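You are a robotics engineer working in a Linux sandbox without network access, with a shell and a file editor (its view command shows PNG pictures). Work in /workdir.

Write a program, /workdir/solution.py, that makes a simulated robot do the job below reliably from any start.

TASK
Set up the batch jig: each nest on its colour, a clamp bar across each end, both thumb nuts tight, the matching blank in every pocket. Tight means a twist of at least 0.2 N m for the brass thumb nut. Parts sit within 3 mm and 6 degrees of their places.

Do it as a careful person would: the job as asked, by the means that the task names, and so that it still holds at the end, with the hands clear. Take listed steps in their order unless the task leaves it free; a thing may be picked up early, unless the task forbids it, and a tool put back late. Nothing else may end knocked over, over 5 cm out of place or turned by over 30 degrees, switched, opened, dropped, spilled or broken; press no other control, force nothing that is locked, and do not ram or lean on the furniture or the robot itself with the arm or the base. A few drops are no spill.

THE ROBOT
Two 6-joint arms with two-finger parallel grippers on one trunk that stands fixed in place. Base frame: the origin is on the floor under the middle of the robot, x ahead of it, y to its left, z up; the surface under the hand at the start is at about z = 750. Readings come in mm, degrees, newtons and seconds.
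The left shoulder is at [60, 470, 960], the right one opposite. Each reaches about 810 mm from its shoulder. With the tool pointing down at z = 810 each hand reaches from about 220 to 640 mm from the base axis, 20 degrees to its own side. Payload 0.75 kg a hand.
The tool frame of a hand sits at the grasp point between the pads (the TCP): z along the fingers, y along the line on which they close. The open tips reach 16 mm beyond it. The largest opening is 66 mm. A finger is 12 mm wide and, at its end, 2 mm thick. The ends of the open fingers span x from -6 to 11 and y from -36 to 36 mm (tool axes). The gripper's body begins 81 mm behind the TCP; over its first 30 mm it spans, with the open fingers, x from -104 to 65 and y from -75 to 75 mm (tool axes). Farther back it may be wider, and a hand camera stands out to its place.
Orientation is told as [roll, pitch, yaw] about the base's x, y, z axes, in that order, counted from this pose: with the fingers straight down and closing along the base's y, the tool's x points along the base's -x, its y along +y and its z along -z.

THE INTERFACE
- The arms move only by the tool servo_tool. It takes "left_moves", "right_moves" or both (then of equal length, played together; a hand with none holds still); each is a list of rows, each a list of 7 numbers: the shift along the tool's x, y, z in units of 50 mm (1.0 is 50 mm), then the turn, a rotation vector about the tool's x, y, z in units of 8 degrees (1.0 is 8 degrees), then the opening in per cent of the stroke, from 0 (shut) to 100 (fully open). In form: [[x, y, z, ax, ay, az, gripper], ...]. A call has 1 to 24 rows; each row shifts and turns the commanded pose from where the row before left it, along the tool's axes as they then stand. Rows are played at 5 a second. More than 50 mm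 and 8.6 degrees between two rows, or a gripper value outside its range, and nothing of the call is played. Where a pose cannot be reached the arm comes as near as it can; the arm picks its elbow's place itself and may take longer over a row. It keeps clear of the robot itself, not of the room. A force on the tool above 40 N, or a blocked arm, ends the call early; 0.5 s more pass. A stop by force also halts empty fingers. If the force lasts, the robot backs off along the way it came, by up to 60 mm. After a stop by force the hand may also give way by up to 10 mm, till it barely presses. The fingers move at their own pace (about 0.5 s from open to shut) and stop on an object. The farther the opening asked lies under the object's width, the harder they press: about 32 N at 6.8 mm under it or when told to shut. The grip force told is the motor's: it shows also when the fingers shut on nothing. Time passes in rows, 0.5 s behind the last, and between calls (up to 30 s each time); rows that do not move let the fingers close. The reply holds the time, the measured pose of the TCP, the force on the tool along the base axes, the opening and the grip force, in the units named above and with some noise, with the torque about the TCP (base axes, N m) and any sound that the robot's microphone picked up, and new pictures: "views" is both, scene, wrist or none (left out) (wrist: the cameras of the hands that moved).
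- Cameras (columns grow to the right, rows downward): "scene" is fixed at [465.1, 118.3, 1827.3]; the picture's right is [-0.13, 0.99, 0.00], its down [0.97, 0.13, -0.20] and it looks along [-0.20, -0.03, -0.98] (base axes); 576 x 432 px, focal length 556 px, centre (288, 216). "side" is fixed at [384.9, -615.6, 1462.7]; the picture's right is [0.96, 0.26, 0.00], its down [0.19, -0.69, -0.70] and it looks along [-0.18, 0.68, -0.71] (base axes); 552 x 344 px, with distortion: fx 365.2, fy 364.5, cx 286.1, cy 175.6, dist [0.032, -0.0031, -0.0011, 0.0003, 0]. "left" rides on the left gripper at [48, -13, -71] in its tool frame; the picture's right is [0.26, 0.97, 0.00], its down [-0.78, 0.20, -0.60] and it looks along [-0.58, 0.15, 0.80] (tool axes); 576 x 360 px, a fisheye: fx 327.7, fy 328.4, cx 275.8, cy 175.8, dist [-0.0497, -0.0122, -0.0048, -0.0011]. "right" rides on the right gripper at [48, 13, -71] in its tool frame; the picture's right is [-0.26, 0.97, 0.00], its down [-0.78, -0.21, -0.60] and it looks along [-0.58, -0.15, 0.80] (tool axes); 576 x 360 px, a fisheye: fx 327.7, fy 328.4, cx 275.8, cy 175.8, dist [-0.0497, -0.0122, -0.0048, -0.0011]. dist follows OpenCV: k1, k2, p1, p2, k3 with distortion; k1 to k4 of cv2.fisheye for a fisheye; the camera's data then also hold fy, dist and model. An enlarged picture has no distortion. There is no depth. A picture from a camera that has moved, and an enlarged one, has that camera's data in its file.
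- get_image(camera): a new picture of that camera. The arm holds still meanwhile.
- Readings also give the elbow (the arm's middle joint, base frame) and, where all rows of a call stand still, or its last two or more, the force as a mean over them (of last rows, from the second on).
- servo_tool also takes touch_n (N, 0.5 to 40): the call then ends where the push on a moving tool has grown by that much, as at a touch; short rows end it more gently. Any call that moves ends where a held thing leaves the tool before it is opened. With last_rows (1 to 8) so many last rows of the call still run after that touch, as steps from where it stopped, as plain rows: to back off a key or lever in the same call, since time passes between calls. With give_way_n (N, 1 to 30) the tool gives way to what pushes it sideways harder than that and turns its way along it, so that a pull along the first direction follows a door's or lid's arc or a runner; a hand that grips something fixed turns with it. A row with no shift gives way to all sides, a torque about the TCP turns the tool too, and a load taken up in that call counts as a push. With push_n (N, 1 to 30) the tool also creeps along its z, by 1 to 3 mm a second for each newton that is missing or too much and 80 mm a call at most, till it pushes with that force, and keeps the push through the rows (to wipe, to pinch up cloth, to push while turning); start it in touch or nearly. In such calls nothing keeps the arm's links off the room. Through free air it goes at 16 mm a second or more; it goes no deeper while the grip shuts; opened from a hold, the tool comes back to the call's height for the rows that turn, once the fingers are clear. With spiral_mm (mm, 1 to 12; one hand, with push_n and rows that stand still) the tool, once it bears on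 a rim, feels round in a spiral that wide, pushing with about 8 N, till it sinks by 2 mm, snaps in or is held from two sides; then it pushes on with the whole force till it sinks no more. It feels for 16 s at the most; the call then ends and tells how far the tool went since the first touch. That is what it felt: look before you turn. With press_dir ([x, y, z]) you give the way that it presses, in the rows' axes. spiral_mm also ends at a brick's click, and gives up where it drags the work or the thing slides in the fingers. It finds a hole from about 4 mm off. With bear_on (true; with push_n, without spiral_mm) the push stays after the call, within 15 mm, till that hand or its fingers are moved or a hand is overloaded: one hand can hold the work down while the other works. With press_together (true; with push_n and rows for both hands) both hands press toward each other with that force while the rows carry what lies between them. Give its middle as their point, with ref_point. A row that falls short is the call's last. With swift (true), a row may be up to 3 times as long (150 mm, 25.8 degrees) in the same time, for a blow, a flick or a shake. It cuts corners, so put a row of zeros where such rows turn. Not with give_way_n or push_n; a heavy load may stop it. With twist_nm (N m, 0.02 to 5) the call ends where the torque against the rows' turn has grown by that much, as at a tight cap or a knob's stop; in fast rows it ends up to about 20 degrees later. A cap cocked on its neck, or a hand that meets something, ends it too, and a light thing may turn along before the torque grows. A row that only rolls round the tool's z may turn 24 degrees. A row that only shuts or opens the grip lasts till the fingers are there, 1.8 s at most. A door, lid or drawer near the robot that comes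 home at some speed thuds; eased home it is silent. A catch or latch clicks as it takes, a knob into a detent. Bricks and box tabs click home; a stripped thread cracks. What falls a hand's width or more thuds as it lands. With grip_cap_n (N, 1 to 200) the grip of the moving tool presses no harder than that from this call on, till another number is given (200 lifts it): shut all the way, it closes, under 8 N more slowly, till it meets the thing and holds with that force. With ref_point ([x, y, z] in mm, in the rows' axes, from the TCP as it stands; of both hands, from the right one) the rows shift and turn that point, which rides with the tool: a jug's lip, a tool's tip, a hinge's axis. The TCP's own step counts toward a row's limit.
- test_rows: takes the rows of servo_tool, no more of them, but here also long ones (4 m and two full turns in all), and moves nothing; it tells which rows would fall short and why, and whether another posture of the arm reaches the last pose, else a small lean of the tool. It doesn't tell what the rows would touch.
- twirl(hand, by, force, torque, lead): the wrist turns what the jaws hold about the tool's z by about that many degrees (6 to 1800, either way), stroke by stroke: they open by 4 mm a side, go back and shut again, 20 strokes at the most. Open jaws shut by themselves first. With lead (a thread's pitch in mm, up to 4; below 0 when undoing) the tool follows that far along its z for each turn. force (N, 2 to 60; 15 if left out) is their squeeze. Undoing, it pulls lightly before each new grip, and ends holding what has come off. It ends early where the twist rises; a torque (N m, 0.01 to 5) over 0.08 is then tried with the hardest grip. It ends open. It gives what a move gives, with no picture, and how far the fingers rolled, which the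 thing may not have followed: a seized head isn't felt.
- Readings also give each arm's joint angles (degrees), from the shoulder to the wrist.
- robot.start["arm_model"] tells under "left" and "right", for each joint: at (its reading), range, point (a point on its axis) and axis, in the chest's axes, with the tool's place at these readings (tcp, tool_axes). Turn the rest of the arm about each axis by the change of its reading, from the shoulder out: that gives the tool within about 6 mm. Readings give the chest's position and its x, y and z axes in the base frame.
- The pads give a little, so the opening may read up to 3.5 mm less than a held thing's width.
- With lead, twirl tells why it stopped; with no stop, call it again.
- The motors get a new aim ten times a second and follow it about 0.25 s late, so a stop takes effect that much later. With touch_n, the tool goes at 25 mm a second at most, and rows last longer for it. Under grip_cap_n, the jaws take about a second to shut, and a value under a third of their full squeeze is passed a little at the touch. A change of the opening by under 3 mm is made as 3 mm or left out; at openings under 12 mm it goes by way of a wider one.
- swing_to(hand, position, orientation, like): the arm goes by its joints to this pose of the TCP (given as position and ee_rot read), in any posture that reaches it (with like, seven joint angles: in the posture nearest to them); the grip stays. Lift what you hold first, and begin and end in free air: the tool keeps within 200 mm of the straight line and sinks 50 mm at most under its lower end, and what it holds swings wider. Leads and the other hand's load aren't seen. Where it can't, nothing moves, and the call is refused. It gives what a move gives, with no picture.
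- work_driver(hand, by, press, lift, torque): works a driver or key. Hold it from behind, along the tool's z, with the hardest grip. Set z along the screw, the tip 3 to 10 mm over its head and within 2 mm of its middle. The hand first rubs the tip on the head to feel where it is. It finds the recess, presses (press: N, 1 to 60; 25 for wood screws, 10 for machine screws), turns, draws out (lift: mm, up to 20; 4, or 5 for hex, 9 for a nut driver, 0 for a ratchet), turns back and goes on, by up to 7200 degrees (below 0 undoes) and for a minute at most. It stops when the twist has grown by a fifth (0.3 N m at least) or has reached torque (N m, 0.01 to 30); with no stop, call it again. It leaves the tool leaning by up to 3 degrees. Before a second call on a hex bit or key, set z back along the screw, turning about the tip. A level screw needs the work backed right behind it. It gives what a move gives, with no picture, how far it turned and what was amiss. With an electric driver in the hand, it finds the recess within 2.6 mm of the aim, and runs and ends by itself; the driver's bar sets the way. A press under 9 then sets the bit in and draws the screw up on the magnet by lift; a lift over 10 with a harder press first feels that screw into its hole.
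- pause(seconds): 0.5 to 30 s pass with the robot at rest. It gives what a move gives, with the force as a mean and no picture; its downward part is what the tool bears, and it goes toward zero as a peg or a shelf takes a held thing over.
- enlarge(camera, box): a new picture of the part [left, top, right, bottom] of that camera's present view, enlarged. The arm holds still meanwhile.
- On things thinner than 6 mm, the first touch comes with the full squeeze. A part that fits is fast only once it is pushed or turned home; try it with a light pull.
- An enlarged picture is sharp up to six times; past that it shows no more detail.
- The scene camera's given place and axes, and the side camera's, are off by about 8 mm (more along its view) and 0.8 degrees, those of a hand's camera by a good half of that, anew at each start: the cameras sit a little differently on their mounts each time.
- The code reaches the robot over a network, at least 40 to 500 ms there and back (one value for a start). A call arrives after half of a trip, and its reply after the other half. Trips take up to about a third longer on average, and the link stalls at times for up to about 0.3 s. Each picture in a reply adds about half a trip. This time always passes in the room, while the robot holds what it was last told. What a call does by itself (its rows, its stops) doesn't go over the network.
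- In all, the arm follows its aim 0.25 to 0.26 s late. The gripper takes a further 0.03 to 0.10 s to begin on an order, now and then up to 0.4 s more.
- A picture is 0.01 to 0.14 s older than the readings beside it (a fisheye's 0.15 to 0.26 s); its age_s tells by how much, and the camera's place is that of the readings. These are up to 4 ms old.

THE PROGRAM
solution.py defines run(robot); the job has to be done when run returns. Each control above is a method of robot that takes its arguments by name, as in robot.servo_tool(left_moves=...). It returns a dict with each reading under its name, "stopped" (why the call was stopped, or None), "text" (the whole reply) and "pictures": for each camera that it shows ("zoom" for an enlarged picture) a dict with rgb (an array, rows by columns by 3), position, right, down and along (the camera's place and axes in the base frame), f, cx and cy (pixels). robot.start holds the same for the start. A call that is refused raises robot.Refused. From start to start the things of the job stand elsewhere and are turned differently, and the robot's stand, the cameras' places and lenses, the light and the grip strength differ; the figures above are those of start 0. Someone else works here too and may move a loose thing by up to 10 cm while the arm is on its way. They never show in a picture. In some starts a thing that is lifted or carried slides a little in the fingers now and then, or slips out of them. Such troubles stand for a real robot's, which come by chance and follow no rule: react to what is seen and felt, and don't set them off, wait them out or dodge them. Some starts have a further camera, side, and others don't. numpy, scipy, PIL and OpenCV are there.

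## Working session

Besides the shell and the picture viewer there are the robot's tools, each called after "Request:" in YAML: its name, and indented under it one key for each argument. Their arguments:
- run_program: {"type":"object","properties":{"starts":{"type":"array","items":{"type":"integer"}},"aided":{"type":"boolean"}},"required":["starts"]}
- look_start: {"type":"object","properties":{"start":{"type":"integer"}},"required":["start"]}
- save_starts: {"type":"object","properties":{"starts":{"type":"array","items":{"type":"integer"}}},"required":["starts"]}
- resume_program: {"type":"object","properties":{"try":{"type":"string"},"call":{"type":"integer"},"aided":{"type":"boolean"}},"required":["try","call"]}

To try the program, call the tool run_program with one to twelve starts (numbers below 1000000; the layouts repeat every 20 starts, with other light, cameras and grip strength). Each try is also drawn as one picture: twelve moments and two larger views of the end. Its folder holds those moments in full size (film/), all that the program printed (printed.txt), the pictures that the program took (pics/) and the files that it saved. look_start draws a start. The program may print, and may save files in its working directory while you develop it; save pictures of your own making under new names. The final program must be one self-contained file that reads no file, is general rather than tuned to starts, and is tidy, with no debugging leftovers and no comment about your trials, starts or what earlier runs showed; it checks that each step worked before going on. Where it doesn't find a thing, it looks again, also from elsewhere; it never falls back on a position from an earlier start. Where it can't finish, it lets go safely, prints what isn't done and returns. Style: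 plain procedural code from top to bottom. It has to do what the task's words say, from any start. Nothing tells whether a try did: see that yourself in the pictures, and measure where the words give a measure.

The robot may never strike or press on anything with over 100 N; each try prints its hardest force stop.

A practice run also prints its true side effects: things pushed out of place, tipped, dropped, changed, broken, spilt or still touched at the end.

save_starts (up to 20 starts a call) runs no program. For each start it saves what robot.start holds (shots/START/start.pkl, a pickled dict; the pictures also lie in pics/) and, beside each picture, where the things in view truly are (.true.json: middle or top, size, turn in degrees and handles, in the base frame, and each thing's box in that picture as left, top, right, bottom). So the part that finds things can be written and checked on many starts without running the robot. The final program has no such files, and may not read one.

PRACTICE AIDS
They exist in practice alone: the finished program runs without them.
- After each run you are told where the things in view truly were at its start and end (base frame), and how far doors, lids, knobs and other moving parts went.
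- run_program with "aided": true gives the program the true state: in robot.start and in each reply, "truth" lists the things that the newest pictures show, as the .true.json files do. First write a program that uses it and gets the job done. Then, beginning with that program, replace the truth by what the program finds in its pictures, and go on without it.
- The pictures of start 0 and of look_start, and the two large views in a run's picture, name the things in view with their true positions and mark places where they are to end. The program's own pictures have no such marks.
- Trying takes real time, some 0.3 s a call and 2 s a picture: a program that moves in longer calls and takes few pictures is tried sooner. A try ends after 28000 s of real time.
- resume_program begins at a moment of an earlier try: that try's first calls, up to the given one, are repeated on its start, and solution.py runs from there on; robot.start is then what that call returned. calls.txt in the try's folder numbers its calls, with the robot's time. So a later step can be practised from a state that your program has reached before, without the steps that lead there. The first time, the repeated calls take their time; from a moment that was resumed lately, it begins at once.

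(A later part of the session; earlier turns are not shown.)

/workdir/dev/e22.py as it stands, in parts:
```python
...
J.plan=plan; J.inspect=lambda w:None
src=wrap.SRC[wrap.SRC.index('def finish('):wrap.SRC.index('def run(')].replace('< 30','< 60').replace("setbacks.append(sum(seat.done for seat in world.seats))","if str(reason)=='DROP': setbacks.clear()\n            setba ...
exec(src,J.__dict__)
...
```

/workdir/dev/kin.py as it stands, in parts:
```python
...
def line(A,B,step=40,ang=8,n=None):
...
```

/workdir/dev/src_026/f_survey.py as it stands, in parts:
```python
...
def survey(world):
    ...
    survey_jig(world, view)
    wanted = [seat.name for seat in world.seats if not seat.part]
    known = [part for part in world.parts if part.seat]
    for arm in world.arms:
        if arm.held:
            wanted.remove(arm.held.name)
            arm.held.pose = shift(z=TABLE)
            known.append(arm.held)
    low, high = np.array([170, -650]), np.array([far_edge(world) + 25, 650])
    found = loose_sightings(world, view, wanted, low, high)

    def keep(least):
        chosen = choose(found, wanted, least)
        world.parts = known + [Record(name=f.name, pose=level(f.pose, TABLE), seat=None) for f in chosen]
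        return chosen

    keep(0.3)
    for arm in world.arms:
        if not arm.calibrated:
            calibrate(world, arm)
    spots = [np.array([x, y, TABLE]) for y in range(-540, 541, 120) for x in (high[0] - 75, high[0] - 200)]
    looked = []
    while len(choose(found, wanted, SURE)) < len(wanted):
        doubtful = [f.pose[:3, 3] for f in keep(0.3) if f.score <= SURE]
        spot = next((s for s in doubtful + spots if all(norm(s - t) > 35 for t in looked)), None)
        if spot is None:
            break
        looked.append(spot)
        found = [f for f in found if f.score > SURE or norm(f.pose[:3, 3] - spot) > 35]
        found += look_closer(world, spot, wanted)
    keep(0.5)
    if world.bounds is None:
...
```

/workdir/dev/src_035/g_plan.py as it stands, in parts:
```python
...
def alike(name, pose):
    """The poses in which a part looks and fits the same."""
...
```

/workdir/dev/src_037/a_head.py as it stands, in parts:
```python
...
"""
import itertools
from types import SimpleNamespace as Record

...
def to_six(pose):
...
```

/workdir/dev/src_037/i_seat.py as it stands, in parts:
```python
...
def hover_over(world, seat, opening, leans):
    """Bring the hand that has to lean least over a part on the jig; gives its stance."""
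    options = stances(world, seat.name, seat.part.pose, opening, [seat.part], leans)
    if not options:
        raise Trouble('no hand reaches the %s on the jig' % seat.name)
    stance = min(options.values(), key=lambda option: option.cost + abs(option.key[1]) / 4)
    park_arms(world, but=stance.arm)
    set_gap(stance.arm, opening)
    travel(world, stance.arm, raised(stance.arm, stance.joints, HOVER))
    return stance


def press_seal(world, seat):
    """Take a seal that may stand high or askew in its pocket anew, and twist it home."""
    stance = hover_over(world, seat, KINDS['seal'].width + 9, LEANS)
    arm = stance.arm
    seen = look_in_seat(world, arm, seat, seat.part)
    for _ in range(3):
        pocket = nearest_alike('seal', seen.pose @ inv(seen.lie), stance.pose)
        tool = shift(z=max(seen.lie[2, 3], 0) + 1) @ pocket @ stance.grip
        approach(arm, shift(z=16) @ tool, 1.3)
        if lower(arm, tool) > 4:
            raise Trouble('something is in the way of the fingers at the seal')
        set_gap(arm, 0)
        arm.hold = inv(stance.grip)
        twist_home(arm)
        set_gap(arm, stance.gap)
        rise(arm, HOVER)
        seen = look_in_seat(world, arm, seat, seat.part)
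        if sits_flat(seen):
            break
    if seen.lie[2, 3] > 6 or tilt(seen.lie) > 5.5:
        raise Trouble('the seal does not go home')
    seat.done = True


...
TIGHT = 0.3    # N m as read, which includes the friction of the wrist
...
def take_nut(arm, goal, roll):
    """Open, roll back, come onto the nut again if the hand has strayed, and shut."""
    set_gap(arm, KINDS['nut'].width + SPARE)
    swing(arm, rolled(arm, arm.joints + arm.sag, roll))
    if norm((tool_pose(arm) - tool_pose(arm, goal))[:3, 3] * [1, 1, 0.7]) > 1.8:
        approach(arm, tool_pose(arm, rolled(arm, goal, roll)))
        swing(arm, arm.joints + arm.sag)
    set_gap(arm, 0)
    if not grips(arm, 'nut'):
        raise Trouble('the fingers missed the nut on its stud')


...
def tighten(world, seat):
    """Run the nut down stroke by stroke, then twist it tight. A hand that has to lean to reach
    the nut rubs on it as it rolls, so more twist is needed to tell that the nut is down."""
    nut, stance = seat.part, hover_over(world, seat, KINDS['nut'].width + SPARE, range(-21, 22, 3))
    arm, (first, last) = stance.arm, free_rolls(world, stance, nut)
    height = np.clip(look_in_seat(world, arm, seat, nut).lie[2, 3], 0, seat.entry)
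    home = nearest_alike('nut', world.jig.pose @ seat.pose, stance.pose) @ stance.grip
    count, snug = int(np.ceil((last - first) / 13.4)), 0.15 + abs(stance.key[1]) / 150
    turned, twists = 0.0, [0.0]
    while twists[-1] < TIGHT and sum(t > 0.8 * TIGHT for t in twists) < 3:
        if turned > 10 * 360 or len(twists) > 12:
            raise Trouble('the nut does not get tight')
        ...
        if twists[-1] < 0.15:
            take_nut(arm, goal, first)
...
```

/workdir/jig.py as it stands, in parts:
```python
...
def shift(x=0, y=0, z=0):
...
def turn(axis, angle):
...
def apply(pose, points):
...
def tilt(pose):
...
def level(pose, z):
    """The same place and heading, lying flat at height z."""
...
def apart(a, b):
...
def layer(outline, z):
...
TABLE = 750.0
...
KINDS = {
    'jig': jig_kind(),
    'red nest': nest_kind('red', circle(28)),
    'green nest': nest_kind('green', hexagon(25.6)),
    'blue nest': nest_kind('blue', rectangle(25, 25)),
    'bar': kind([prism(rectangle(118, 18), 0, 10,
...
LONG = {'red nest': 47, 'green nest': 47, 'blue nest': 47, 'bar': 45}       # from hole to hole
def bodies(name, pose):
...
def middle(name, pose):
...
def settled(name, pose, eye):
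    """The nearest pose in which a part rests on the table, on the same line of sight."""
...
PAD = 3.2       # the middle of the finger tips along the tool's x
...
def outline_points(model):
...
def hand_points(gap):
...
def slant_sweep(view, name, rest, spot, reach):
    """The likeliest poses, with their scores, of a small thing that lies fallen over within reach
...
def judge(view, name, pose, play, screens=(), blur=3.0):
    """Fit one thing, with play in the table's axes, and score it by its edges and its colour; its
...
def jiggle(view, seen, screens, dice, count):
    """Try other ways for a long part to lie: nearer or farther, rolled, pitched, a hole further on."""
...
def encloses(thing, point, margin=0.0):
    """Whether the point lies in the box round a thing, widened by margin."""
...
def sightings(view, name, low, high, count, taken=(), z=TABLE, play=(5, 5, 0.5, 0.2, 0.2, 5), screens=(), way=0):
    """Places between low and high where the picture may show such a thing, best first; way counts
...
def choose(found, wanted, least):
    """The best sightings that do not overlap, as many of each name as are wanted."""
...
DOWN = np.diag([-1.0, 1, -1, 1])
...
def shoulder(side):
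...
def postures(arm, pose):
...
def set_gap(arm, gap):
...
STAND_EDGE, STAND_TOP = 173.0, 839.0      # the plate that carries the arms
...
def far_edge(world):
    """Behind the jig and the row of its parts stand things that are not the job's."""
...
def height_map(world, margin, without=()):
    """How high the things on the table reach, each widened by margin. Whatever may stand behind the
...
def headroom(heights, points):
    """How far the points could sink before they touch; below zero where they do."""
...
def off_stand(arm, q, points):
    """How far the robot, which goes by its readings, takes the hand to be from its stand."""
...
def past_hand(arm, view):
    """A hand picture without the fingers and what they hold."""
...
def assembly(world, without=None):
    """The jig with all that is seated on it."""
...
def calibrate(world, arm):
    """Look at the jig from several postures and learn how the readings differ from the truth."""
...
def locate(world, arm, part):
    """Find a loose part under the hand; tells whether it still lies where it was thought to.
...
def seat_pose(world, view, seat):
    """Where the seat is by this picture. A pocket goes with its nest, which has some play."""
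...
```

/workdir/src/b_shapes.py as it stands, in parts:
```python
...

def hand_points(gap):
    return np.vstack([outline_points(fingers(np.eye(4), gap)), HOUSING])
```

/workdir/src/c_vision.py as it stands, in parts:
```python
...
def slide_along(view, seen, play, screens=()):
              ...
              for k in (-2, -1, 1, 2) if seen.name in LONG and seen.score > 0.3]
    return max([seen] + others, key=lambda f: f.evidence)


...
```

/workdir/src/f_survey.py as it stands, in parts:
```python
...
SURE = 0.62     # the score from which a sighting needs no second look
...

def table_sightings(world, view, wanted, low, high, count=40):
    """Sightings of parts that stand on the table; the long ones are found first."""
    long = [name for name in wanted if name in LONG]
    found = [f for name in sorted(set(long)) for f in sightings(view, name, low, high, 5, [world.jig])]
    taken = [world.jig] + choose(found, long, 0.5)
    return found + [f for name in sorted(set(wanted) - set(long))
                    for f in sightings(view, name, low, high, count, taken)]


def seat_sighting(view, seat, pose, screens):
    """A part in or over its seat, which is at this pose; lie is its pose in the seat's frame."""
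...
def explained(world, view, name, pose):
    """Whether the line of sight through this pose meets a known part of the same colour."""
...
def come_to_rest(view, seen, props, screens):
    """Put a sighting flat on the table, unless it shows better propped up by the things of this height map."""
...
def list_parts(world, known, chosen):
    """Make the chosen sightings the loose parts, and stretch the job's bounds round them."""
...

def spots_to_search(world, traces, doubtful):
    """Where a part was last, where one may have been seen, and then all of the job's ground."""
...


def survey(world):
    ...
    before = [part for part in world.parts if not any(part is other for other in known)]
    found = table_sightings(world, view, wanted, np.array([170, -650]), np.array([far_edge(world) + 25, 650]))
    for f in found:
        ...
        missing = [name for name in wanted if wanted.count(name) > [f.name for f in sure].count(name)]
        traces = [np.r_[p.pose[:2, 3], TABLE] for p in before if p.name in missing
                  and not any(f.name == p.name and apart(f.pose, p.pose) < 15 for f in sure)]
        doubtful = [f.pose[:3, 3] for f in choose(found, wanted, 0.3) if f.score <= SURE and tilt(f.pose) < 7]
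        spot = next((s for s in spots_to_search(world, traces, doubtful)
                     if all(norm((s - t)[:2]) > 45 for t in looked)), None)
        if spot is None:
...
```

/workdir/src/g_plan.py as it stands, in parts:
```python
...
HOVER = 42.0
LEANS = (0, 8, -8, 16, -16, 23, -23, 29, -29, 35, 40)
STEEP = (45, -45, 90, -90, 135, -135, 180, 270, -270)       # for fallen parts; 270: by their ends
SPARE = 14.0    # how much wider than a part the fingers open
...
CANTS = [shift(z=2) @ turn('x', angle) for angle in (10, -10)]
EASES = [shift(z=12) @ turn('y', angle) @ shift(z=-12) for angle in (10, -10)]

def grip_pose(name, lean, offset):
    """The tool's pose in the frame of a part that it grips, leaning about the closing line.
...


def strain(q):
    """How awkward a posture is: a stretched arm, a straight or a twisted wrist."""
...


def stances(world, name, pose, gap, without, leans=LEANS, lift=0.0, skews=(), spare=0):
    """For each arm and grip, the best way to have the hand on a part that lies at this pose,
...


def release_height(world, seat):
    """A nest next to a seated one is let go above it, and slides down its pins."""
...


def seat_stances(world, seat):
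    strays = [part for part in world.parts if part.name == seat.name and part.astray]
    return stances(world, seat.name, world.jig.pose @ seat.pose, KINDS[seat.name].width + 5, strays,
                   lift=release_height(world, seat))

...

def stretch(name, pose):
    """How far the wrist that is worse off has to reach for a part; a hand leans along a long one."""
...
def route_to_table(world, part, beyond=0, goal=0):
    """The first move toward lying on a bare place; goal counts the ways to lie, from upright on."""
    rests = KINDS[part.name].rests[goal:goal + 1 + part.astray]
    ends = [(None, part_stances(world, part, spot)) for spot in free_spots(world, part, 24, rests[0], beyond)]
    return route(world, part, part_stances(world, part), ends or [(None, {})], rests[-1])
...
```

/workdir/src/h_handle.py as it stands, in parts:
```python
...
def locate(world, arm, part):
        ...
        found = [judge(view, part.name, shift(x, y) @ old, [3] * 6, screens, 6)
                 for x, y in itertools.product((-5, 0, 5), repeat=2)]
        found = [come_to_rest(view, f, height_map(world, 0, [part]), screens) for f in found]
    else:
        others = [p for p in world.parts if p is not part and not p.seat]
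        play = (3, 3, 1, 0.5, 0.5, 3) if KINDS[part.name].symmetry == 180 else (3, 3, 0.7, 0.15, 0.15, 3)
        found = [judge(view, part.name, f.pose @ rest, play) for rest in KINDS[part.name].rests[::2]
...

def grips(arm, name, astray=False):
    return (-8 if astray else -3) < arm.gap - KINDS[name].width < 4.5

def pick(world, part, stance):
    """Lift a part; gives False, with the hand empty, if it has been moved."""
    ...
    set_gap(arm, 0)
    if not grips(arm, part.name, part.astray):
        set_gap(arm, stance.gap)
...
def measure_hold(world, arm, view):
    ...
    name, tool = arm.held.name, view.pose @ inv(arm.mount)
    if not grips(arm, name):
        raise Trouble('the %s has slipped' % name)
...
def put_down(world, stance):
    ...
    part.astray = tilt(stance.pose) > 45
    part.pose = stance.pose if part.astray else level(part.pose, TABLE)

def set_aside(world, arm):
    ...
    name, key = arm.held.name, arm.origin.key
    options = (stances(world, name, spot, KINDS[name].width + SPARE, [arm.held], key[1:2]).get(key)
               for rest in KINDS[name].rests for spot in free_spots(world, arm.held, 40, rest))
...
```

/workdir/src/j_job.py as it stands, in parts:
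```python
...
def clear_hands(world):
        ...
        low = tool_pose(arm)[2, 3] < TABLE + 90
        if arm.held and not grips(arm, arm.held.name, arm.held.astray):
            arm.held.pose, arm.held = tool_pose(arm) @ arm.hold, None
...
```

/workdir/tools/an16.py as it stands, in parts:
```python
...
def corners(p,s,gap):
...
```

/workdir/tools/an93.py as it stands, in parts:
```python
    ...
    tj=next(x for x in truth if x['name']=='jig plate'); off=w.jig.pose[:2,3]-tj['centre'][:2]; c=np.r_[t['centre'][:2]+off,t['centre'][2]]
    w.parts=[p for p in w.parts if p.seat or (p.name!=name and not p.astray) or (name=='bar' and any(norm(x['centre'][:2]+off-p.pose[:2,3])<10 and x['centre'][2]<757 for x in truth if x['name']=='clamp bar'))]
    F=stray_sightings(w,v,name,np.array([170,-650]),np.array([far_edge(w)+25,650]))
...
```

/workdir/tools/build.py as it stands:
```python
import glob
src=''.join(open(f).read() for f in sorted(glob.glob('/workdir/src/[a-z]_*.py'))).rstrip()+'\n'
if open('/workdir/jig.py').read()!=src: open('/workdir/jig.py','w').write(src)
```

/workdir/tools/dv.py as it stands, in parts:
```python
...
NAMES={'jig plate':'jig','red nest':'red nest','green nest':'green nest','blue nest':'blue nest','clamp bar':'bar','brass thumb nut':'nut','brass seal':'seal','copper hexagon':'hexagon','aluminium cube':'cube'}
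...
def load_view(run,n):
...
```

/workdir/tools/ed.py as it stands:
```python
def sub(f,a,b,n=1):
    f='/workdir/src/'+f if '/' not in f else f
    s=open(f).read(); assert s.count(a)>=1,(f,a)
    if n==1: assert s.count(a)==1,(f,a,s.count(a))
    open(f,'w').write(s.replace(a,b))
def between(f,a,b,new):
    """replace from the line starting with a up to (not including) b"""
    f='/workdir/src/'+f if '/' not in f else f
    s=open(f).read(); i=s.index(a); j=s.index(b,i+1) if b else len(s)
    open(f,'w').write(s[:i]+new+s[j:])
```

```bash
cd /workdir/tools; python - <<'E'
from ed import *
between('f_survey.py','def come_to_rest(','def look_closer','''def come_to_rest(view, seen, props, screens):
    """Put a sighting flat on the table, unless it is propped up by the things of this height map."""
    def overlaps(pose, share):
        points = share * outline_points(bodies(seen.name, pose)) + (1 - share) * middle(seen.name, pose)
        return headroom(props, layer(points[:, :2], TABLE + 1)) < 0

    flat = judge(view, seen.name, settled(seen.name, seen.pose, view.pose[:3, 3]), (3, 3, 0.7, 0.2, 0.2, 5), screens)
    if seen.name in LONG:
        return seen if seen.score > flat.score + 0.15 or overlaps(flat.pose, 0.85) else flat
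    raised = outline_points(bodies(seen.name, seen.pose))[:, 2].min() > TABLE - 4
    return seen if raised and overlaps(seen.pose, 1) and seen.score > flat.score + 0.05 else flat


def long_strays(world, view, name, low, high):
    """Sightings of a nest or a bar that may have fallen."""
    screens, play = assembly(world), [5] * 6
    found = [f for way, z in ((0, 0), (0, 14), (0, 28), (1, 0), (1, 16))
             for f in sightings(view, name, low, high, 5, world.parts, TABLE + z, play, screens, way)
             if f.score > 0.6 * f.share and not explained(world, view, name, f.pose)]
    for keep, count in ((6, 12), (2, 40)):
        found = [jiggle(view, f, screens, world.dice, count) for f in sorted(found, key=lambda f: -f.evidence)[:keep]]
    return [come_to_rest(view, f, height_map(world, 0), screens) for f in found]


def small_strays(world, view, name, low, high):
    """Sightings of a nut or a blank that may have fallen."""
    screens, taken, levels = assembly(world), [world.jig] + world.parts, TABLE + np.array([0, 14, 26, 38])
    exact, wide = height_map(world, 0), height_map(world, 20)
    found = [f for z in levels for f in sightings(view, name, low, high, 3, taken, z, [5] * 6, screens)]
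    spots = np.array(list(itertools.product(*(np.arange(a + 22, b + 22, 45) for a, b in zip(low, high)), levels)))
    fallen = [f for spot in spots if headroom(wide, spot[None]) < 8
              for rest in KINDS[name].rests[1:] for f in slant_sweep(view, name, rest, spot, 23)
              if headroom(exact, middle(name, f.pose)[None]) > 0 and not explained(world, view, name, f.pose)]
    found += [judge(view, name, f.pose, [5] * 6, screens) for f in sorted(fallen, key=lambda f: -f.score)[:20]]
    found = [come_to_rest(view, f, exact, screens) for f in found if f.score > 0.3]
    core = 0.75 * KINDS[name].solids[0].corners + 0.25 * middle(name, np.eye(4))
    return [f for f in found for points in [apply(f.pose, core)]
            if headroom(exact, points) > -8 and headroom(wide, points) < 18
            and (points[:, 0].mean() < far_edge(world) or points[:, 2].min() < TABLE + 11)]


def stray_sightings(world, view, name, low, high):
    """Sightings of a part that may lie any way up, on the table, on the jig or in a seat."""
    found = [f for f in (long_strays if name in LONG else small_strays)(world, view, name, low, high)
             if not explained(world, view, name, f.pose)]
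    for seat in world.seats:
        pose = world.jig.pose @ seat.pose
        if seat.name == name and not seat.part and (low < pose[:2, 3]).all() and (pose[:2, 3] < high).all():
            found.append(seat_sighting(view, seat, pose, assembly(world)))
            found[-1].score += 0.03
    return found


''')
E
sed -i 's/w.parts=\[p for p in w.parts if p.seat or/w.parts=[p for p in w.parts if (p.seat and (p.name!=name or name=="bar")) or/' an93.py
python build.py; (python an93.py 0 22 > /tmp/a.txt &  python an93.py 22 44 > /tmp/b.txt; wait); cat /tmp/a.txt /tmp/b.txt
```

```text
0 green nest true t21 | t21 [-1. -0.  3.] score 0.87 share 0.89 n 522 7.5s
1 green nest true t39 | t38 [-0. -0.  1.] score 0.92 share 0.93 n 513 7.1s
2 red nest true t37 | t37 [0. 0. 1.] score 0.87 share 0.88 n 618 6.2s
3 red nest true t0 | t1 [-0. -0.  2.] score 0.88 share 0.89 n 618 7.0s
4 blue nest true t90 | t90 [-1. -1.  6.] score 0.85 share 0.86 n 534 7.7s
5 green nest true t0 | t1 [-0. -0.  2.] score 0.94 share 0.95 n 519 7.7s
6 bar true t0 | t1 [-1. -0.  7.] score 0.73 share 0.74 n 253 5.8s
7 blue nest true t90 | t90 [-2. -1. 12.] score 0.87 share 0.88 n 534 7.4s
8 green nest true t9 | t8 [-0.  1. -2.] score 0.87 share 0.88 n 424 7.9s
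9 green nest true t11 | t12 [ 0. -1.  2.] score 0.90 share 0.91 n 522 8.2s
10 red nest true t0 | t1 [ 0. -1.  1.] score 0.90 share 0.91 n 644 9.0s
11 red nest true t14 | t12 [ 1. -1.  2.] score 0.89 share 0.90 n 618 9.1s
12 red nest true t0 | t1 [ 0. -1.  4.] score 0.90 share 0.91 n 533 8.4s
13 blue nest true t12 | t12 [ 1. -0. -1.] score 0.92 share 0.94 n 560 9.2s
14 blue nest true t29 | t28 [-0.  1. -3.] score 0.87 share 0.89 n 549 9.2s
15 blue nest true t8 | t7 [-0. -0.  2.] score 0.92 share 0.91 n 451 9.0s
16 red nest true t0 | t1 [-0. -0.  2.] score 0.80 share 0.87 n 533 9.4s
17 bar true t18 | t15 [-1.  2. -4.] score 0.76 share 0.77 n 253 8.3s
18 bar true t0 | t15 [  7. -83. -11.] score 0.75 share 0.77 n 253 10.0s
19 bar true t18 | t14 [-1. -1.  6.] score 0.77 share 0.78 n 194 9.6s
20 red nest true t4 | t6 [-2.  0.  0.] score 0.90 share 0.91 n 502 10.6s
21 bar true t16 | t0 [ -2.   1. -11.] score 0.67 share 0.68 n 194 11.7s
22 bar true t4 | t0 [-22. -96. -26.] score 0.67 share 0.68 n 194 6.8s
23 red nest true t5 | t6 [-1.  1.  0.] score 0.92 share 0.93 n 511 7.9s
24 red nest true t0 | t1 [ 0. -0.  3.] score 0.88 share 0.90 n 509 7.7s
25 green nest true t35 | t35 [ 0. -1.  1.] score 0.89 share 0.90 n 522 7.3s
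26 green nest true t90 | t97 [-1. -0.  1.] score 0.94 share 0.96 n 424 8.1s
27 green nest true t90 | t97 [-1. -1. -0.] score 0.94 share 0.95 n 424 8.2s
28 green nest true t90 | t83 [-2.  0. -0.] score 0.93 share 0.95 n 413 7.9s
29 red nest true t40 | t39 [2. 0. 2.] score 0.94 share 0.95 n 618 8.9s
30 green nest true t42 | t42 [ 1. -0.  1.] score 0.84 share 0.85 n 518 8.5s
31 green nest true t43 | t32 [ 7.  1. -4.] score 0.60 share 0.60 n 522 8.3s
32 red nest true t0 | t1 [2. 1. 2.] score 0.87 share 0.88 n 611 9.0s
33 red nest true t0 | t0 [2. 0. 2.] score 0.90 share 0.92 n 618 9.2s
34 green nest true t18 | t18 [0. 1. 2.] score 0.88 share 0.89 n 522 9.1s
35 red nest true t11 | t10 [-1. -0. -2.] score 0.88 share 0.89 n 618 9.3s
36 green nest true t37 | t36 [-0. -1.  2.] score 0.93 share 0.94 n 519 9.2s
37 green nest true t35 | t35 [ 0. -0.  1.] score 0.93 share 0.94 n 516 8.9s
38 red nest true t44 | t44 [-0. -1.  3.] score 0.86 share 0.87 n 618 10.1s
39 green nest true t46 | t75 [ 7. -5. -6.] score 0.84 share 0.85 n 404 8.6s
40 red nest true t10 | t9 [-1. -1.  1.] score 0.92 share 0.93 n 618 13.3s
41 red nest true t0 | t0 [ 0. -1.  3.] score 0.92 share 0.93 n 618 12.6s
42 green nest true t0 | t1 [ 0. -1.  2.] score 0.94 share 0.95 n 522 12.5s
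43 green nest true t22 | t22 [ 1.  1. -1.] score 0.94 share 0.95 n 522 10.2s
```

```bash
cd /workdir/tools; python - <<'E'
from ed import *
between('f_survey.py','def table_sightings(','    taken = [world.jig] + choose','''def table_sightings(world, view, wanted, low, high, count=40):
    """Sightings of parts that stand on the table; the long ones are found first."""
    long = [name for name in wanted if name in LONG]
    found = [f for name in sorted(set(long)) for f in sightings(view, name, low, high, 5, [world.jig])
             if not any(encloses(world.jig, point, -4) for point in outline_points(bodies(name, f.pose))[::4])]
''')
sub('f_survey.py','''def spots_to_search(''','''def lacking(wanted, found):
    sure = [f.name for f in choose(found, wanted, SURE)]
    return [name for name in wanted if wanted.count(name) > sure.count(name)]


def spots_to_search(''')
between('f_survey.py','    found = table_sightings(world, view, wanted, np.array','        traces = ','''    low, high = np.array([170, -650]), np.array([far_edge(world) + 25, 650])
    found = table_sightings(world, view, wanted, low, high)
    for f in found:
        if any(apart(f.pose, pose) < 25 for pose in world.misled):
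            f.score = min(f.score, SURE)
    for name in sorted(world.handled & set(LONG) & set(lacking(wanted, found))):
        list_parts(world, known, choose(found, wanted, SURE))
        found += stray_sightings(world, view, name, low, high)
    list_parts(world, known, choose(found, wanted, 0.3))
    for arm in world.arms:
        if not arm.calibrated:
            calibrate(world, arm)
    looked = []
    while missing := lacking(wanted, found):
        sure = choose(found, wanted, SURE)
''')
sub('f_survey.py',"""        doubtful = [f.pose[:3, 3] for f in choose(found, wanted, 0.3) if f.score <= SURE and tilt(f.pose) < 7]
""","""        doubtful = [f.pose[:3, 3] for f in choose(found, wanted, 0.3)
                    if f.score <= SURE and (f.name in LONG or tilt(f.pose) < 7)]
""")
# ---- planner
between('g_plan.py','def grip_pose(','def strain','''def grip_pose(name, style, lean, offset):
    """The tool's pose in the frame of a part that it grips, leaning about the closing line.
    A part is taken by its sides; a fallen nest also by the web between two pockets, and a long part
    that stands on edge by its faces. A nut is taken on the tool's axis, the rest in the middle
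    of the pads. A hexagon that lies on a flat can only be taken across its corners."""
    if style == 'web':
        return shift(offset) @ turn('z', 90) @ grip_pose(name, 'sides', lean, 0)
    if style == 'faces':
        return inv(KINDS[name].rests[1]) @ shift(z=KINDS[name].width - 8) @ grip_pose(name, 'sides', lean, offset)
    if lean in STEEP:
        height, roll = (KINDS[name].height / 2, 90) if abs(lean) > 180 else (12.5 + 2 * np.cos(np.radians(lean)), 0)
        return (turn('z', 30 * (name == 'hexagon')) @ shift(z=height) @ turn('y', -lean) @ DOWN
                @ turn('z', roll) @ shift(-PAD, 0, -10.5))
    height = KINDS[name].pinch + 5 * abs(np.sin(np.radians(lean))) + 2 * np.cos(np.radians(lean))
    return (shift(offset if lean >= 0 else -offset, 0, height) @ turn('y', -lean) @ DOWN
            @ shift(0 if name == 'nut' else -PAD, 0, -14))


def grip_keys(name, leans=LEANS, style='sides'):
    offsets = (-23.5, 23.5) if style == 'web' else KINDS[name].offsets
    return [(style, lean, offset) for lean in leans for offset in offsets if style == 'sides' or abs(lean) < 25]


''')
between('g_plan.py','def stances(','def release_height','''def stances(world, name, pose, keys, opening, without, lift=0.0, skews=(), spare=0):
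    """For each arm and grip, the best way to have the hand on a part that lies at this pose,
    or within spare of it; skews: how the hand may be off the grip, if it has to. A part that
    is held by its faces is put down half tipped over, and falls flat."""
    maps = [height_map(world, margin, without) for margin in (spare + 2 * (world.doubt < 1), 6, 12)]
    table, edge = {}, shift(y=-KINDS[name].width / 2)
    for arm, (style, lean, offset) in itertools.product(world.arms, keys):
        if norm(shoulder(arm.side)[:2] - pose[:2, 3]) > 645 + 3.5 * abs(lean) + abs(offset):
            continue
        key, grip, options = (arm.name, style, lean, offset), grip_pose(name, style, lean, offset), []
        width = {'web': 22, 'faces': 10}.get(style, KINDS[name].width)
        points, takes = hand_points(width + opening), [grip] + [skew @ grip for skew in skews]
        if style == 'faces' and tilt(pose) < 45:
            takes = [edge @ turn('x', 48) @ inv(edge) @ grip]
        for way, take in itertools.product(alike(name, pose), takes):
            tool = shift(z=lift) @ way @ take
            if tool[2, 2] < -0.6 and abs(tool[2, 1]) < (0.7 if style == 'faces' else 0.45):
                cost = 20 * tool[2, 1] ** 2 + 0.3 * (take is not grip) + 0.5 * (style == 'web')
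                options += [(cost + strain(q) + world.doubt * world.dice.random(), way, take, tool, q)
                            for q in postures(arm, tool)
                            if q[1] < 66 - spare / 2 and q[2] > 22 + spare and abs(q[4]) > 14 + spare]
        for cost, way, take, tool, q in sorted(options, key=lambda option: option[0]):
            if key in table and table[key].cost < cost:
                break
            hand = apply(tool, points)
            high = [h for h in postures(arm, shift(z=HOVER + 18 + 5 * spare) @ tool) if abs(h - q).max() < 45]
            if high and headroom(maps[0], hand) > 0 and (room := off_stand(arm, q, points)) > spare:
                cost += 1.5 * (room < 5) + sum(p for p, m in zip((1.0, 0.3), maps[1:]) if headroom(m, hand) < 0)
                if key not in table or cost < table[key].cost:
                    table[key] = Record(arm=arm, key=key, lean=lean, offset=offset, cost=cost, pose=way, grip=grip,
                                        take=take, joints=q, width=width, gap=width + opening)
    return table


''')
between('g_plan.py','    return stances(world, seat.name, world.jig.pose','def stretch','''    return stances(world, seat.name, world.jig.pose @ seat.pose, grip_keys(seat.name), 5, strays,
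                   release_height(world, seat))


def part_stances(world, part, pose=None):
    """Stances for a part at another pose, or where it lies; if it is hemmed in, with a narrower opening."""
    name, tipped_over = part.name, part.astray and tilt(part.pose) > 45
    keys, skews = grip_keys(name), CANTS if pose is None and (part.astray or part.pose[0, 3] < STAND_EDGE + 90) else ()
    if tipped_over and name in LONG:
        keys = grip_keys(name, style='faces')
    elif tipped_over:
        keys, skews = grip_keys(name, STEEP), [*skews, *EASES]
    if 'nest' in name and (part.astray or world.doubt):
        keys += grip_keys(name, style='web')
    if pose is not None:
        return stances(world, name, pose, keys, SPARE, [part], skews=skews, spare=3)
    return (stances(world, name, part.pose, keys, SPARE, [part], skews=skews)
            or stances(world, name, part.pose, keys, 5, [part], skews=skews))


def best_move(start, end, care):
    """The cheapest grip that serves at both ends; care weighs the end."""
    moves = [Record(cost=start[key].cost + care * (there.cost + min(abs(there.lean) / 32, 1.3) ** 2
                                                   + (there.offset / 36) ** 2), start=start[key], end=there)
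             for key, there in end.items() if key in start]
    return min(moves, key=lambda move: move.cost, default=Record(cost=np.inf))


''')
sub('g_plan.py',"""    rests = KINDS[part.name].rests[goal:goal + 1 + part.astray]
""","""    rests = KINDS[part.name].rests[goal:goal + 1 + (part.astray and part.name not in LONG)]
""")
# ---- handling
sub('h_handle.py',"""                 for x, y in itertools.product((-5, 0, 5), repeat=2)]
""","""                 for x, y in itertools.product((-5, 0, 5), repeat=2)]
        if part.name in LONG:
            found = [jiggle(view, max(found, key=lambda f: f.evidence), screens, world.dice, 80)]
""")
sub('h_handle.py',"if KINDS[part.name].symmetry == 180 else","if part.name in LONG else")
between('h_handle.py','def grips(','def pick','''def grips(arm, width, astray=False):
    return (-8 if astray else -3) < arm.gap - width < 4.5


''')
sub('h_handle.py',"grips(arm, part.name, part.astray)","grips(arm, stance.width, part.astray)")
sub('h_handle.py',"if not grips(arm, name):","if not grips(arm, arm.origin.width):")
sub('h_handle.py',"part.pose = stance.pose if part.astray else level(part.pose, TABLE)","part.pose = stance.pose if part.astray or 'faces' in stance.key else level(part.pose, TABLE)")
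sub('h_handle.py',"stances(world, name, spot, KINDS[name].width + SPARE, [arm.held], key[1:2]).get(key)","stances(world, name, spot, [key[1:]], SPARE, [arm.held]).get(key)")
sub('i_seat.py',"grips(arm, 'nut')","grips(arm, KINDS['nut'].width)",2)
sub('i_seat.py',"""    while len(twists) < 12 and sum(t > TIGHT for t in twists) < 4 and max(twists) < 1.5 * TIGHT and grips(arm, KINDS['nut'].width):""",
"""    while (len(twists) < 12 and sum(t > TIGHT for t in twists) < 4 and max(twists) < 1.5 * TIGHT
           and grips(arm, KINDS['nut'].width)):""")
sub('i_seat.py',"stances(world, seat.name, seat.part.pose, opening, [seat.part], leans)","stances(world, seat.name, seat.part.pose, grip_keys(seat.name, leans), opening, [seat.part])")
sub('i_seat.py',"abs(option.key[1]) / 4","abs(option.lean) / 4")
sub('i_seat.py',"set_gap(stance.arm, opening)","set_gap(stance.arm, stance.gap)")
sub('i_seat.py',"hover_over(world, seat, KINDS['seal'].width + 9, LEANS)","hover_over(world, seat, 9, LEANS)")
sub('i_seat.py',"hover_over(world, seat, KINDS['nut'].width + SPARE, range","hover_over(world, seat, SPARE, range")
sub('i_seat.py',"abs(stance.key[1]) / 150","abs(stance.lean) / 150")
sub('j_job.py',"grips(arm, arm.held.name, arm.held.astray)","grips(arm, arm.origin.width, arm.held.astray)")
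E
python build.py; grep -n "key\[" ../src/*.py; awk 'length>120{print FILENAME": "FNR}' ../src/*.py; cat an19.py; time python an19.py | tail -4
```

```text
../src/h_handle.py:122:    options = (stances(world, name, spot, [key[1:]], SPARE, [arm.held]).get(key)
from dv import *
W=pickle.load(open('/workdir/view/worlds.pkl','rb')); tot=0;N=0
for s in range(100,120) if len(sys.argv)<2 else map(int,sys.argv[1:]):
    world=W[s]; world.handled=set()
    t0=time.time(); out=[]
    try:
      for n in range(40):
        left=[s_ for s_ in world.seats if not s_.part]
        if not left: break
        b=plan(world,[s_ for s_ in left if s_.stage==left[0].stage]); m=b.move
        lean=m.start.key[1]; out.append('%s%s%s%d/%d%s:%.1f'%(b.part.name[:1] if 'nest' not in b.part.name else b.part.name[0].upper(),'>' if b.seat else '~',m.start.arm.name[0].upper(),lean,-m.start.key[2],'c' if abs(m.start.take-m.start.grip).max()>.01 else '',m.cost))
        b.part.pose=m.end.pose; tot+=m.cost; N+=1
        if b.seat: b.seat.part=b.part; b.part.seat=b.seat
    except Trouble as e: out.append('TROUBLE %s'%e)
    print(s,'%.0fs'%(time.time()-t0),len(out),' '.join(o for o in out if '~' in o or 'TRO' in o or 'c:' in o or len(sys.argv)==2 or float(o.split(':')[1])>1.5),flush=True)
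print(tot,N)Traceback (most recent call last):
  File "/workdir/tools/an19.py", line 11, in <module>
    lean=m.start.key[1]; out.append('%s%s%s%d/%d%s:%.1f'%(b.part.name[:1] if 'nest' not in b.part.name else b.part.name[0].upper(),'>' if b.seat else '~',m.start.arm.name[0].upper(),lean,-m.start.key[2],'c' if abs(m.start.take-m.start.grip).max()>.01 else '',m.cost))
                                    ~~~~~~~~~~~~~~~~~~~~^~~~~~~~~~~~~~~~~~~~~~~~~~~~~~~~~~~~~~~~~~~~~~~~~~~~~~~~~~~~~~~~~~~~~~~~~~~~~~~~~~~~~~~~~~~~~~~~~~~~~~~~~~~~~~~~~~~~~~~~~~~~~~~~~~~~~~~~~~~~~~~~~~~~~~~~~~~~~~~~~~~~~~~~~~~~~~~~~~~~~~~~~~~~~~~~~~~~~~~~~~~~~~~~~~
TypeError: %d format: a real number is required, not str

real	0m2.014s
user	0m0.965s
sys	0m0.199s
```

```bash
cd /workdir/tools; python - <<'E'
from ed import *
sub('h_handle.py',"part.pose = stance.pose if part.astray or 'faces' in stance.key else level(part.pose, TABLE)","part.pose = stance.pose if part.astray else level(part.pose, TABLE)")
sub('/workdir/tools/an19.py',"lean=m.start.key[1]","lean=m.start.lean"); sub('/workdir/tools/an19.py',"-m.start.key[2]","-m.start.offset")
E
python build.py; (time python an19.py | cut -c1-100 | tail -21) > /tmp/a.txt 2>&1 & (time python an86.py 0 3) > /tmp/b.txt 2>&1; wait; cat /tmp/a.txt /tmp/b.txt
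```

```text
100 24s 22 b~R8/0:0.0 b~R8/0:0.0 n>R29/0:2.2 c>L23/0:1.9 c~R0/0:0.0 s~R0/0:0.0 c~R0/0:0.0 s~R-8/0:0.
101 22s 20 b~R0/0:0.0 b~R0/0:0.0 h>L-29/0:2.5 h~R0/0:0.0 s>R23/0:1.7 s~R0/0:0.0
102 19s 23 b~R8/0:0.0 b~R8/0:0.0 n~R0/0:0.0 h~R16/0:0.3 h~R0/0:0.0 s>L23/0:2.5 c~R0/0:0.0 s~R0/0:0.0
103 20s 21 b~R16/0:0.2 b~R-16/0:0.2 n~R-8/0:0.0 h~R-8/0:0.0 c~R0/0:0.0
104 10s 18 b~R-8/0:0.0 n~R-8/0:0.0 h>R-29/0:2.3 c>R-23/0:1.9 h>R-16/0:2.1
105 19s 22 G>L-29/70:13.0 B>L-29/0:2.1 c~R0/0:0.0 b~R0/0:0.0 n~R-8/0:0.1 c>R40/0:8.2 h>L40/0:5.7 h~R
106 20s 23 b~R0/0:0.0 b>R-23/22:2.8 n~R0/0:0.0 h~R0/0:0.0 c~R29/0:0.6 h~R0/0:0.0 s>R23/0:1.7 c~R0/0:
107 9s 19 b~R0/0:0.0 n>R35/0:2.7 h>L35/0:2.8 c>R-23/0:1.9 h~R-8/0:0.0 c~R-8/0:0.0
108 17s 23 b~R16/22:0.8 b~R16/22:0.6 n~R0/0:0.0 h>L35/0:2.9 h~R0/0:0.0 c~R0/0:0.0 c~R0/0:0.0 s~R16/0
109 24s 25 b~R0/0:0.0 b~L35/40:1.5 b~R8/22:0.3 b~L35/40:1.5 n>R29/0:1.8 n~R0/0:0.0 h~R0/0:0.0 s~R0/0
110 12s 18 b~R-16/22:0.4 n~R0/0:0.0 c>R-23/0:1.9 h>R-16/0:2.0
111 19s 22 G>L-29/0:2.1 b~R-23/22:0.5 n~R0/0:0.0 h>R23/0:2.5 c>R23/0:1.8 h~R0/0:0.0 h~R0/0:0.0 h>L16
112 9s 17 b~R0/0:0.2 s>R35/0:2.7 h>L23/0:1.7
113 15s 21 b~R-16/0:0.5 n~R-8/0:0.1 c>R23/0:1.8 h>L23/0:2.2 c~R0/0:0.0 h~R0/0:0.0 c~R0/0:0.3
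114 14s 20 b~R0/0c:0.9 n~R-8/0:0.0 c>L8/0c:1.5 h~R0/0:0.0 c~R0/0:0.0
115 15s 22 b~R-16/22:0.5 b~R-16/22:0.5 n~R-16/0:0.2 h~R0/0:0.0 h~R0/0:0.0 s>L23/0:1.8 c~R0/0:0.0 s>L
116 11s 19 b~R8/0:0.0 b~R8/22:0.6 n>R29/0:2.2 c~R0/0:0.0
117 6s 17 h~R-8/0:0.0
118 16s 22 b~R0/0:0.0 b~R0/0:0.0 h~R-8/0:0.0 h~R0/0:0.0 s>R23/0:1.6 c~R-8/0:0.0 s~R0/0:0.0
119 13s 17 G>L40/24:6.2 B>L-23/0:1.6 b~R23/40:3.1 n>R35/0:2.6 h>R35/0:4.2 h>R16/0:3.1 h>R23/0:4.1 c>
280.7344774437372 411

real	5m14.655s
user	4m8.627s
sys	0m6.583s
bad 0 of 100

real	4m11.275s
user	3m22.279s
sys	0m5.928s
```

```bash
cd /workdir/tools; python - <<'E'
from ed import *
sub('a_head.py',"import itertools\n","import functools\nimport itertools\n")
sub('b_shapes.py',"def hand_points(gap):","@functools.lru_cache\ndef hand_points(gap):")
E
cat > an94.py <<'E'
"""regression: locate and look_in_seat for long parts on recorded views; and shifted priors"""
from dv import *
import re
def fix(w):
    w.overhang=getattr(w,'overhang',0); w.vacated=getattr(w,'vacated',[]); return w
if sys.argv[1]=='a':
  bad=0;N=0;tr=0
  for run,n,name,pose,key in pickle.load(open('/workdir/view/locs_long.pkl','rb')):
    for dx in (0,-45,50):
        v,w,arm,truth=load_view(run,n); fix(w); J.hand_view=lambda a:v
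        p=min((p for p in w.parts if p.name==name),key=lambda p:apart(p.pose,pose)); p.pose=pose@shift(dx,3); N+=1
        try: r=J.locate(w,arm,p)
        except Trouble: tr+=1; print(run,n,name,dx,'trouble') if dx==0 else 0; continue
        if apart(p.pose,pose)>3: bad+=1; print(run,n,name,dx,r,to_six(inv(pose)@p.pose))
  print(bad,tr,N)
else:
  G=[]
  for f in sorted(glob.glob('/workdir/runs/03[4568]_*/log.txt')):
    run=f.split('/')[-2]
    for l in open(f):
        m=re.search(r"seat_sighting -> (\S+ nest|bar) score (\S+) .* IN",l)
        if not m: continue
        n=int(l.split()[0]); v,w,arm,truth=load_view(run,n); fix(w); v=past_hand(arm,v)
        p=min((p for p in w.parts if p.name==m[1] and not p.seat),key=lambda p:apart(p.pose,w.jig.pose))
        seat=min((s for s in w.seats if s.name==m[1] and not s.part),key=lambda s:apart(w.jig.pose@s.pose,p.pose))
        pose=seat_pose(w,v,seat); scr=assembly(w,p); f=seat_sighting(v,seat,pose,scr)
        E=[judge(v,m[1],pose@shift(k*LONG[m[1]]),(1,1,1.5,1,1,1.5),scr).evidence for k in (0,-2,-1,1,2)]; G.append(max(E[1:])/E[0])
        if not f.seat or G[-1]>.8 or f.score<.5: print(run,n,m[1],m[2],'%.2f'%f.score,bool(f.seat),np.round(E))
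  print(len(G),np.percentile(G,[50,90,100]))
E
python build.py; (time python an94.py a) > /tmp/a.txt 2>&1 & (time python an94.py b) > /tmp/b.txt 2>&1; wait; cat /tmp/a.txt /tmp/b.txt
```

```text
034_start305 75 green nest -45 False [11.05  0.04  0.65  0.28 -0.2  -0.04]
034_start309 149 blue nest 50 False [-3.97  0.09 -1.73 -0.03  1.67  0.17]
034_start319 202 blue nest -45 False [ 3.12  0.27 -2.63  0.49  1.21  0.16]
038_start400 108 red nest -45 False [-27.28  -0.11   1.52  -0.01  -0.26   0.  ]
4 3 330

real	1m25.770s
user	1m18.577s
sys	0m0.550s
Traceback (most recent call last):
  File "/workdir/tools/an94.py", line 24, in <module>
    p=min((p for p in w.parts if p.name==m[1] and not p.seat),key=lambda p:apart(p.pose,w.jig.pose))
ValueError: min() iterable argument is empty

real	0m9.871s
user	0m6.009s
sys	0m0.137s
```

```bash
cd /workdir/tools; python - <<'E'
from ed import *
sub('/workdir/tools/an94.py',"        p=min((p for p in w.parts if p.name==m[1] and not p.seat)","        if not any(p.name==m[1] and not p.seat for p in w.parts): continue\n        p=min((p for p in w.parts if p.name==m[1] and not p.seat)")
E
cat > an95.py <<'E'
"""locate on recorded hand views of stray long parts, from the truth with noise"""
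from dv import *
import re
rng=np.random.default_rng(0); ims=[]
for f in sorted(glob.glob('/workdir/runs/039_*/log.txt')):
    run=f.split('/')[-2]; seen=set()
    for l in open(f):
        m=re.search(r" pick (\S+(?: nest)?) \[(.*?)\] h(\S+) t(\S+) (\(.*?\))",l)
        if m: last=m
        if ('locate ->' in l or 'TROUBLE in locate' in l) and last[1] in LONG:
            n=int(l.split()[0]); v,w,arm,truth=load_view(run,n); c=np.array([float(x) for x in last[2].split()]); name=last[1]
            p=min((p for p in w.parts if p.name==name),key=lambda p:norm(p.pose[:3,3]-c))
            T=[t for t in truth if NAMES.get(t['name'])==name]
            if not p.astray or not T: continue
            t=min(T,key=lambda t:norm(t['centre']-c)); key=tuple(np.round(np.array(t['centre'])/5))
            if key in seen: continue
            seen.add(key); J.hand_view=lambda a:v; old=p.pose
            try: r=J.locate(w,arm,p)
            except Trouble: r='TROUBLE'
            tj=next((x for x in truth if x['name']=='jig plate'),None); off=w.jig.pose[:2,3]-tj['centre'][:2]; cc=np.r_[t['centre'][:2]+off,t['centre'][2]]
            print(run,n,name,'true t%d'%min(t['tilt'],180-t['tilt']),'prior t%.0f'%tilt(old),(middle(name,old)-cc).round(),'->',r,'t%.0f'%tilt(p.pose),(middle(name,p.pose)-cc).round(),flush=True)
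E
(time python an95.py) > /tmp/a.txt 2>&1 & (time python an94.py b) > /tmp/b.txt 2>&1; wait; cat /tmp/a.txt /tmp/b.txt
```

```text
039_start12 171 green nest true t21 prior t8 [-3.  1.  0.] -> False t20 [ 0. -0.  0.]
039_start12 230 green nest true t39 prior t18 [ 0. -0. -4.] -> False t39 [ 0. -0.  0.]
039_start12 350 red nest true t37 prior t30 [1. 0. 1.] -> True t36 [0. 1. 0.]
039_start12 407 red nest true t0 prior t0 [-0.  0. -1.] -> True t1 [ 0.  0. -1.]
039_start12 830 blue nest true t90 prior t2 [ 10. -14.   1.] -> True t7 [  7. -10.  -1.]
039_start12 1309 bar true t0 prior t1 [1. 0. 1.] -> True t1 [1. 1. 0.]
039_start12 2105 bar true t13 prior t8 [139. -19.  22.] -> TROUBLE t8 [139. -19.  22.]
039_start13 120 green nest true t9 prior t8 [-0. -1.  1.] -> True t8 [ 0. -1.  2.]
039_start13 187 green nest true t11 prior t10 [-35. -31.  -8.] -> False t12 [ 0. -1.  1.]
039_start13 251 red nest true t0 prior t2 [ 1. -0. -1.] -> True t0 [ 1. -0. -0.]
039_start13 320 red nest true t14 prior t9 [-25. -40. -10.] -> False t14 [ 1. -2.  0.]
039_start13 572 blue nest true t12 prior t12 [ 1. -2. -0.] -> True t12 [ 1. -2.  0.]
039_start13 634 blue nest true t29 prior t26 [ 0. -1. -0.] -> True t27 [ 0. -2. -1.]
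039_start13 711 blue nest true t8 prior t8 [ 0. -1. -0.] -> True t9 [ 0. -1.  1.]
039_start13 849 bar true t0 prior t1 [-1.  0. -1.] -> True t2 [-1.  0. -1.]
039_start13 871 bar true t18 prior t17 [-2. -1. -1.] -> True t18 [-1. -2.  0.]
039_start13 997 bar true t18 prior t14 [-31.  30.   7.] -> False t15 [-0. -4.  4.]
039_start13 1122 bar true t16 prior t13 [-9. -5. 11.] -> False t17 [-2. -2. -1.]
039_start19 102 green nest true t35 prior t11 [  1.  -8. -11.] -> False t35 [ 0. -3.  2.]
039_start19 217 green nest true t90 prior t8 [  0. -24.  -0.] -> TROUBLE t8 [  0. -24.  -0.]
039_start19 452 green nest true t90 prior t1 [  7.  -3. -16.] -> False t10 [  6.   7. -15.]
039_start19 694 red nest true t40 prior t6 [-2.  2.  4.] -> False t40 [ 2. -0.  1.]
039_start19 1035 green nest true t90 prior t7 [ 13. -23. -16.] -> TROUBLE t7 [ 13. -23. -16.]
039_start19 1171 green nest true t42 prior t6 [  8. -40.  12.] -> False t16 [ 9.  4. 15.]
039_start19 1301 green nest true t43 prior t1 [ 3. -3.  1.] -> False t43 [ 1. -3.  1.]
039_start19 1573 red nest true t0 prior t1 [2. 2. 0.] -> True t0 [1. 0. 1.]
039_start19 1595 green nest true t90 prior t11 [ 12.   2. -16.] -> TROUBLE t11 [ 12.   2. -16.]
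039_start19 1827 red nest true t0 prior t1 [2. 1. 0.] -> True t1 [ 1. -1.  1.]
039_start2 143 red nest true t11 prior t11 [-1.  0. -0.] -> True t11 [-0.  0.  0.]
039_start5 111 green nest true t37 prior t36 [ 0. -1.  1.] -> True t36 [-0. -1.  2.]
039_start5 172 green nest true t35 prior t31 [ 1. -0.  0.] -> True t35 [ 1. -0.  1.]
039_start7 190 green nest true t46 prior t9 [-1.  1. -4.] -> False t15 [-4.  1. -3.]
039_start7 541 red nest true t0 prior t1 [-0. -1.  1.] -> True t1 [-0. -0.  2.]
039_start7 758 green nest true t0 prior t1 [ 0. -0.  1.] -> True t1 [ 0. -0.  2.]

real	0m54.835s
user	0m46.749s
sys	0m0.368s
038_start400 225 bar 0.78 0.78 True [39. -0. 33. 24. -5.]
80 [0.65 0.71 0.85]

real	0m24.630s
user	0m18.672s
sys	0m0.192s
```

```bash
cd /workdir/tools; python - <<'E'
from ed import *
sub('c_vision.py',"    return max([seen] + others, key=lambda f: f.evidence)","    return max([f for f in others if f.evidence > 1.1 * seen.evidence] + [seen], key=lambda f: f.evidence)")
sub('c_vision.py',"max([f for f in others if f.evidence > 1.1 * seen.evidence] + [seen], key=lambda f: f.evidence)","max((f for f in others if f.evidence > 1.1 * seen.evidence), key=lambda f: f.evidence, default=seen)")
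sub('/workdir/dev/e22.py',"if n>2:","if n>1:")
sub('/workdir/dev/e22.py',".replace('< 30','< 60')",".replace('< 30','< 60').replace('< 10','< 6')")
E
python build.py; cd ..; cp dev/e22.py solution.py
```

```text
(no output)
```

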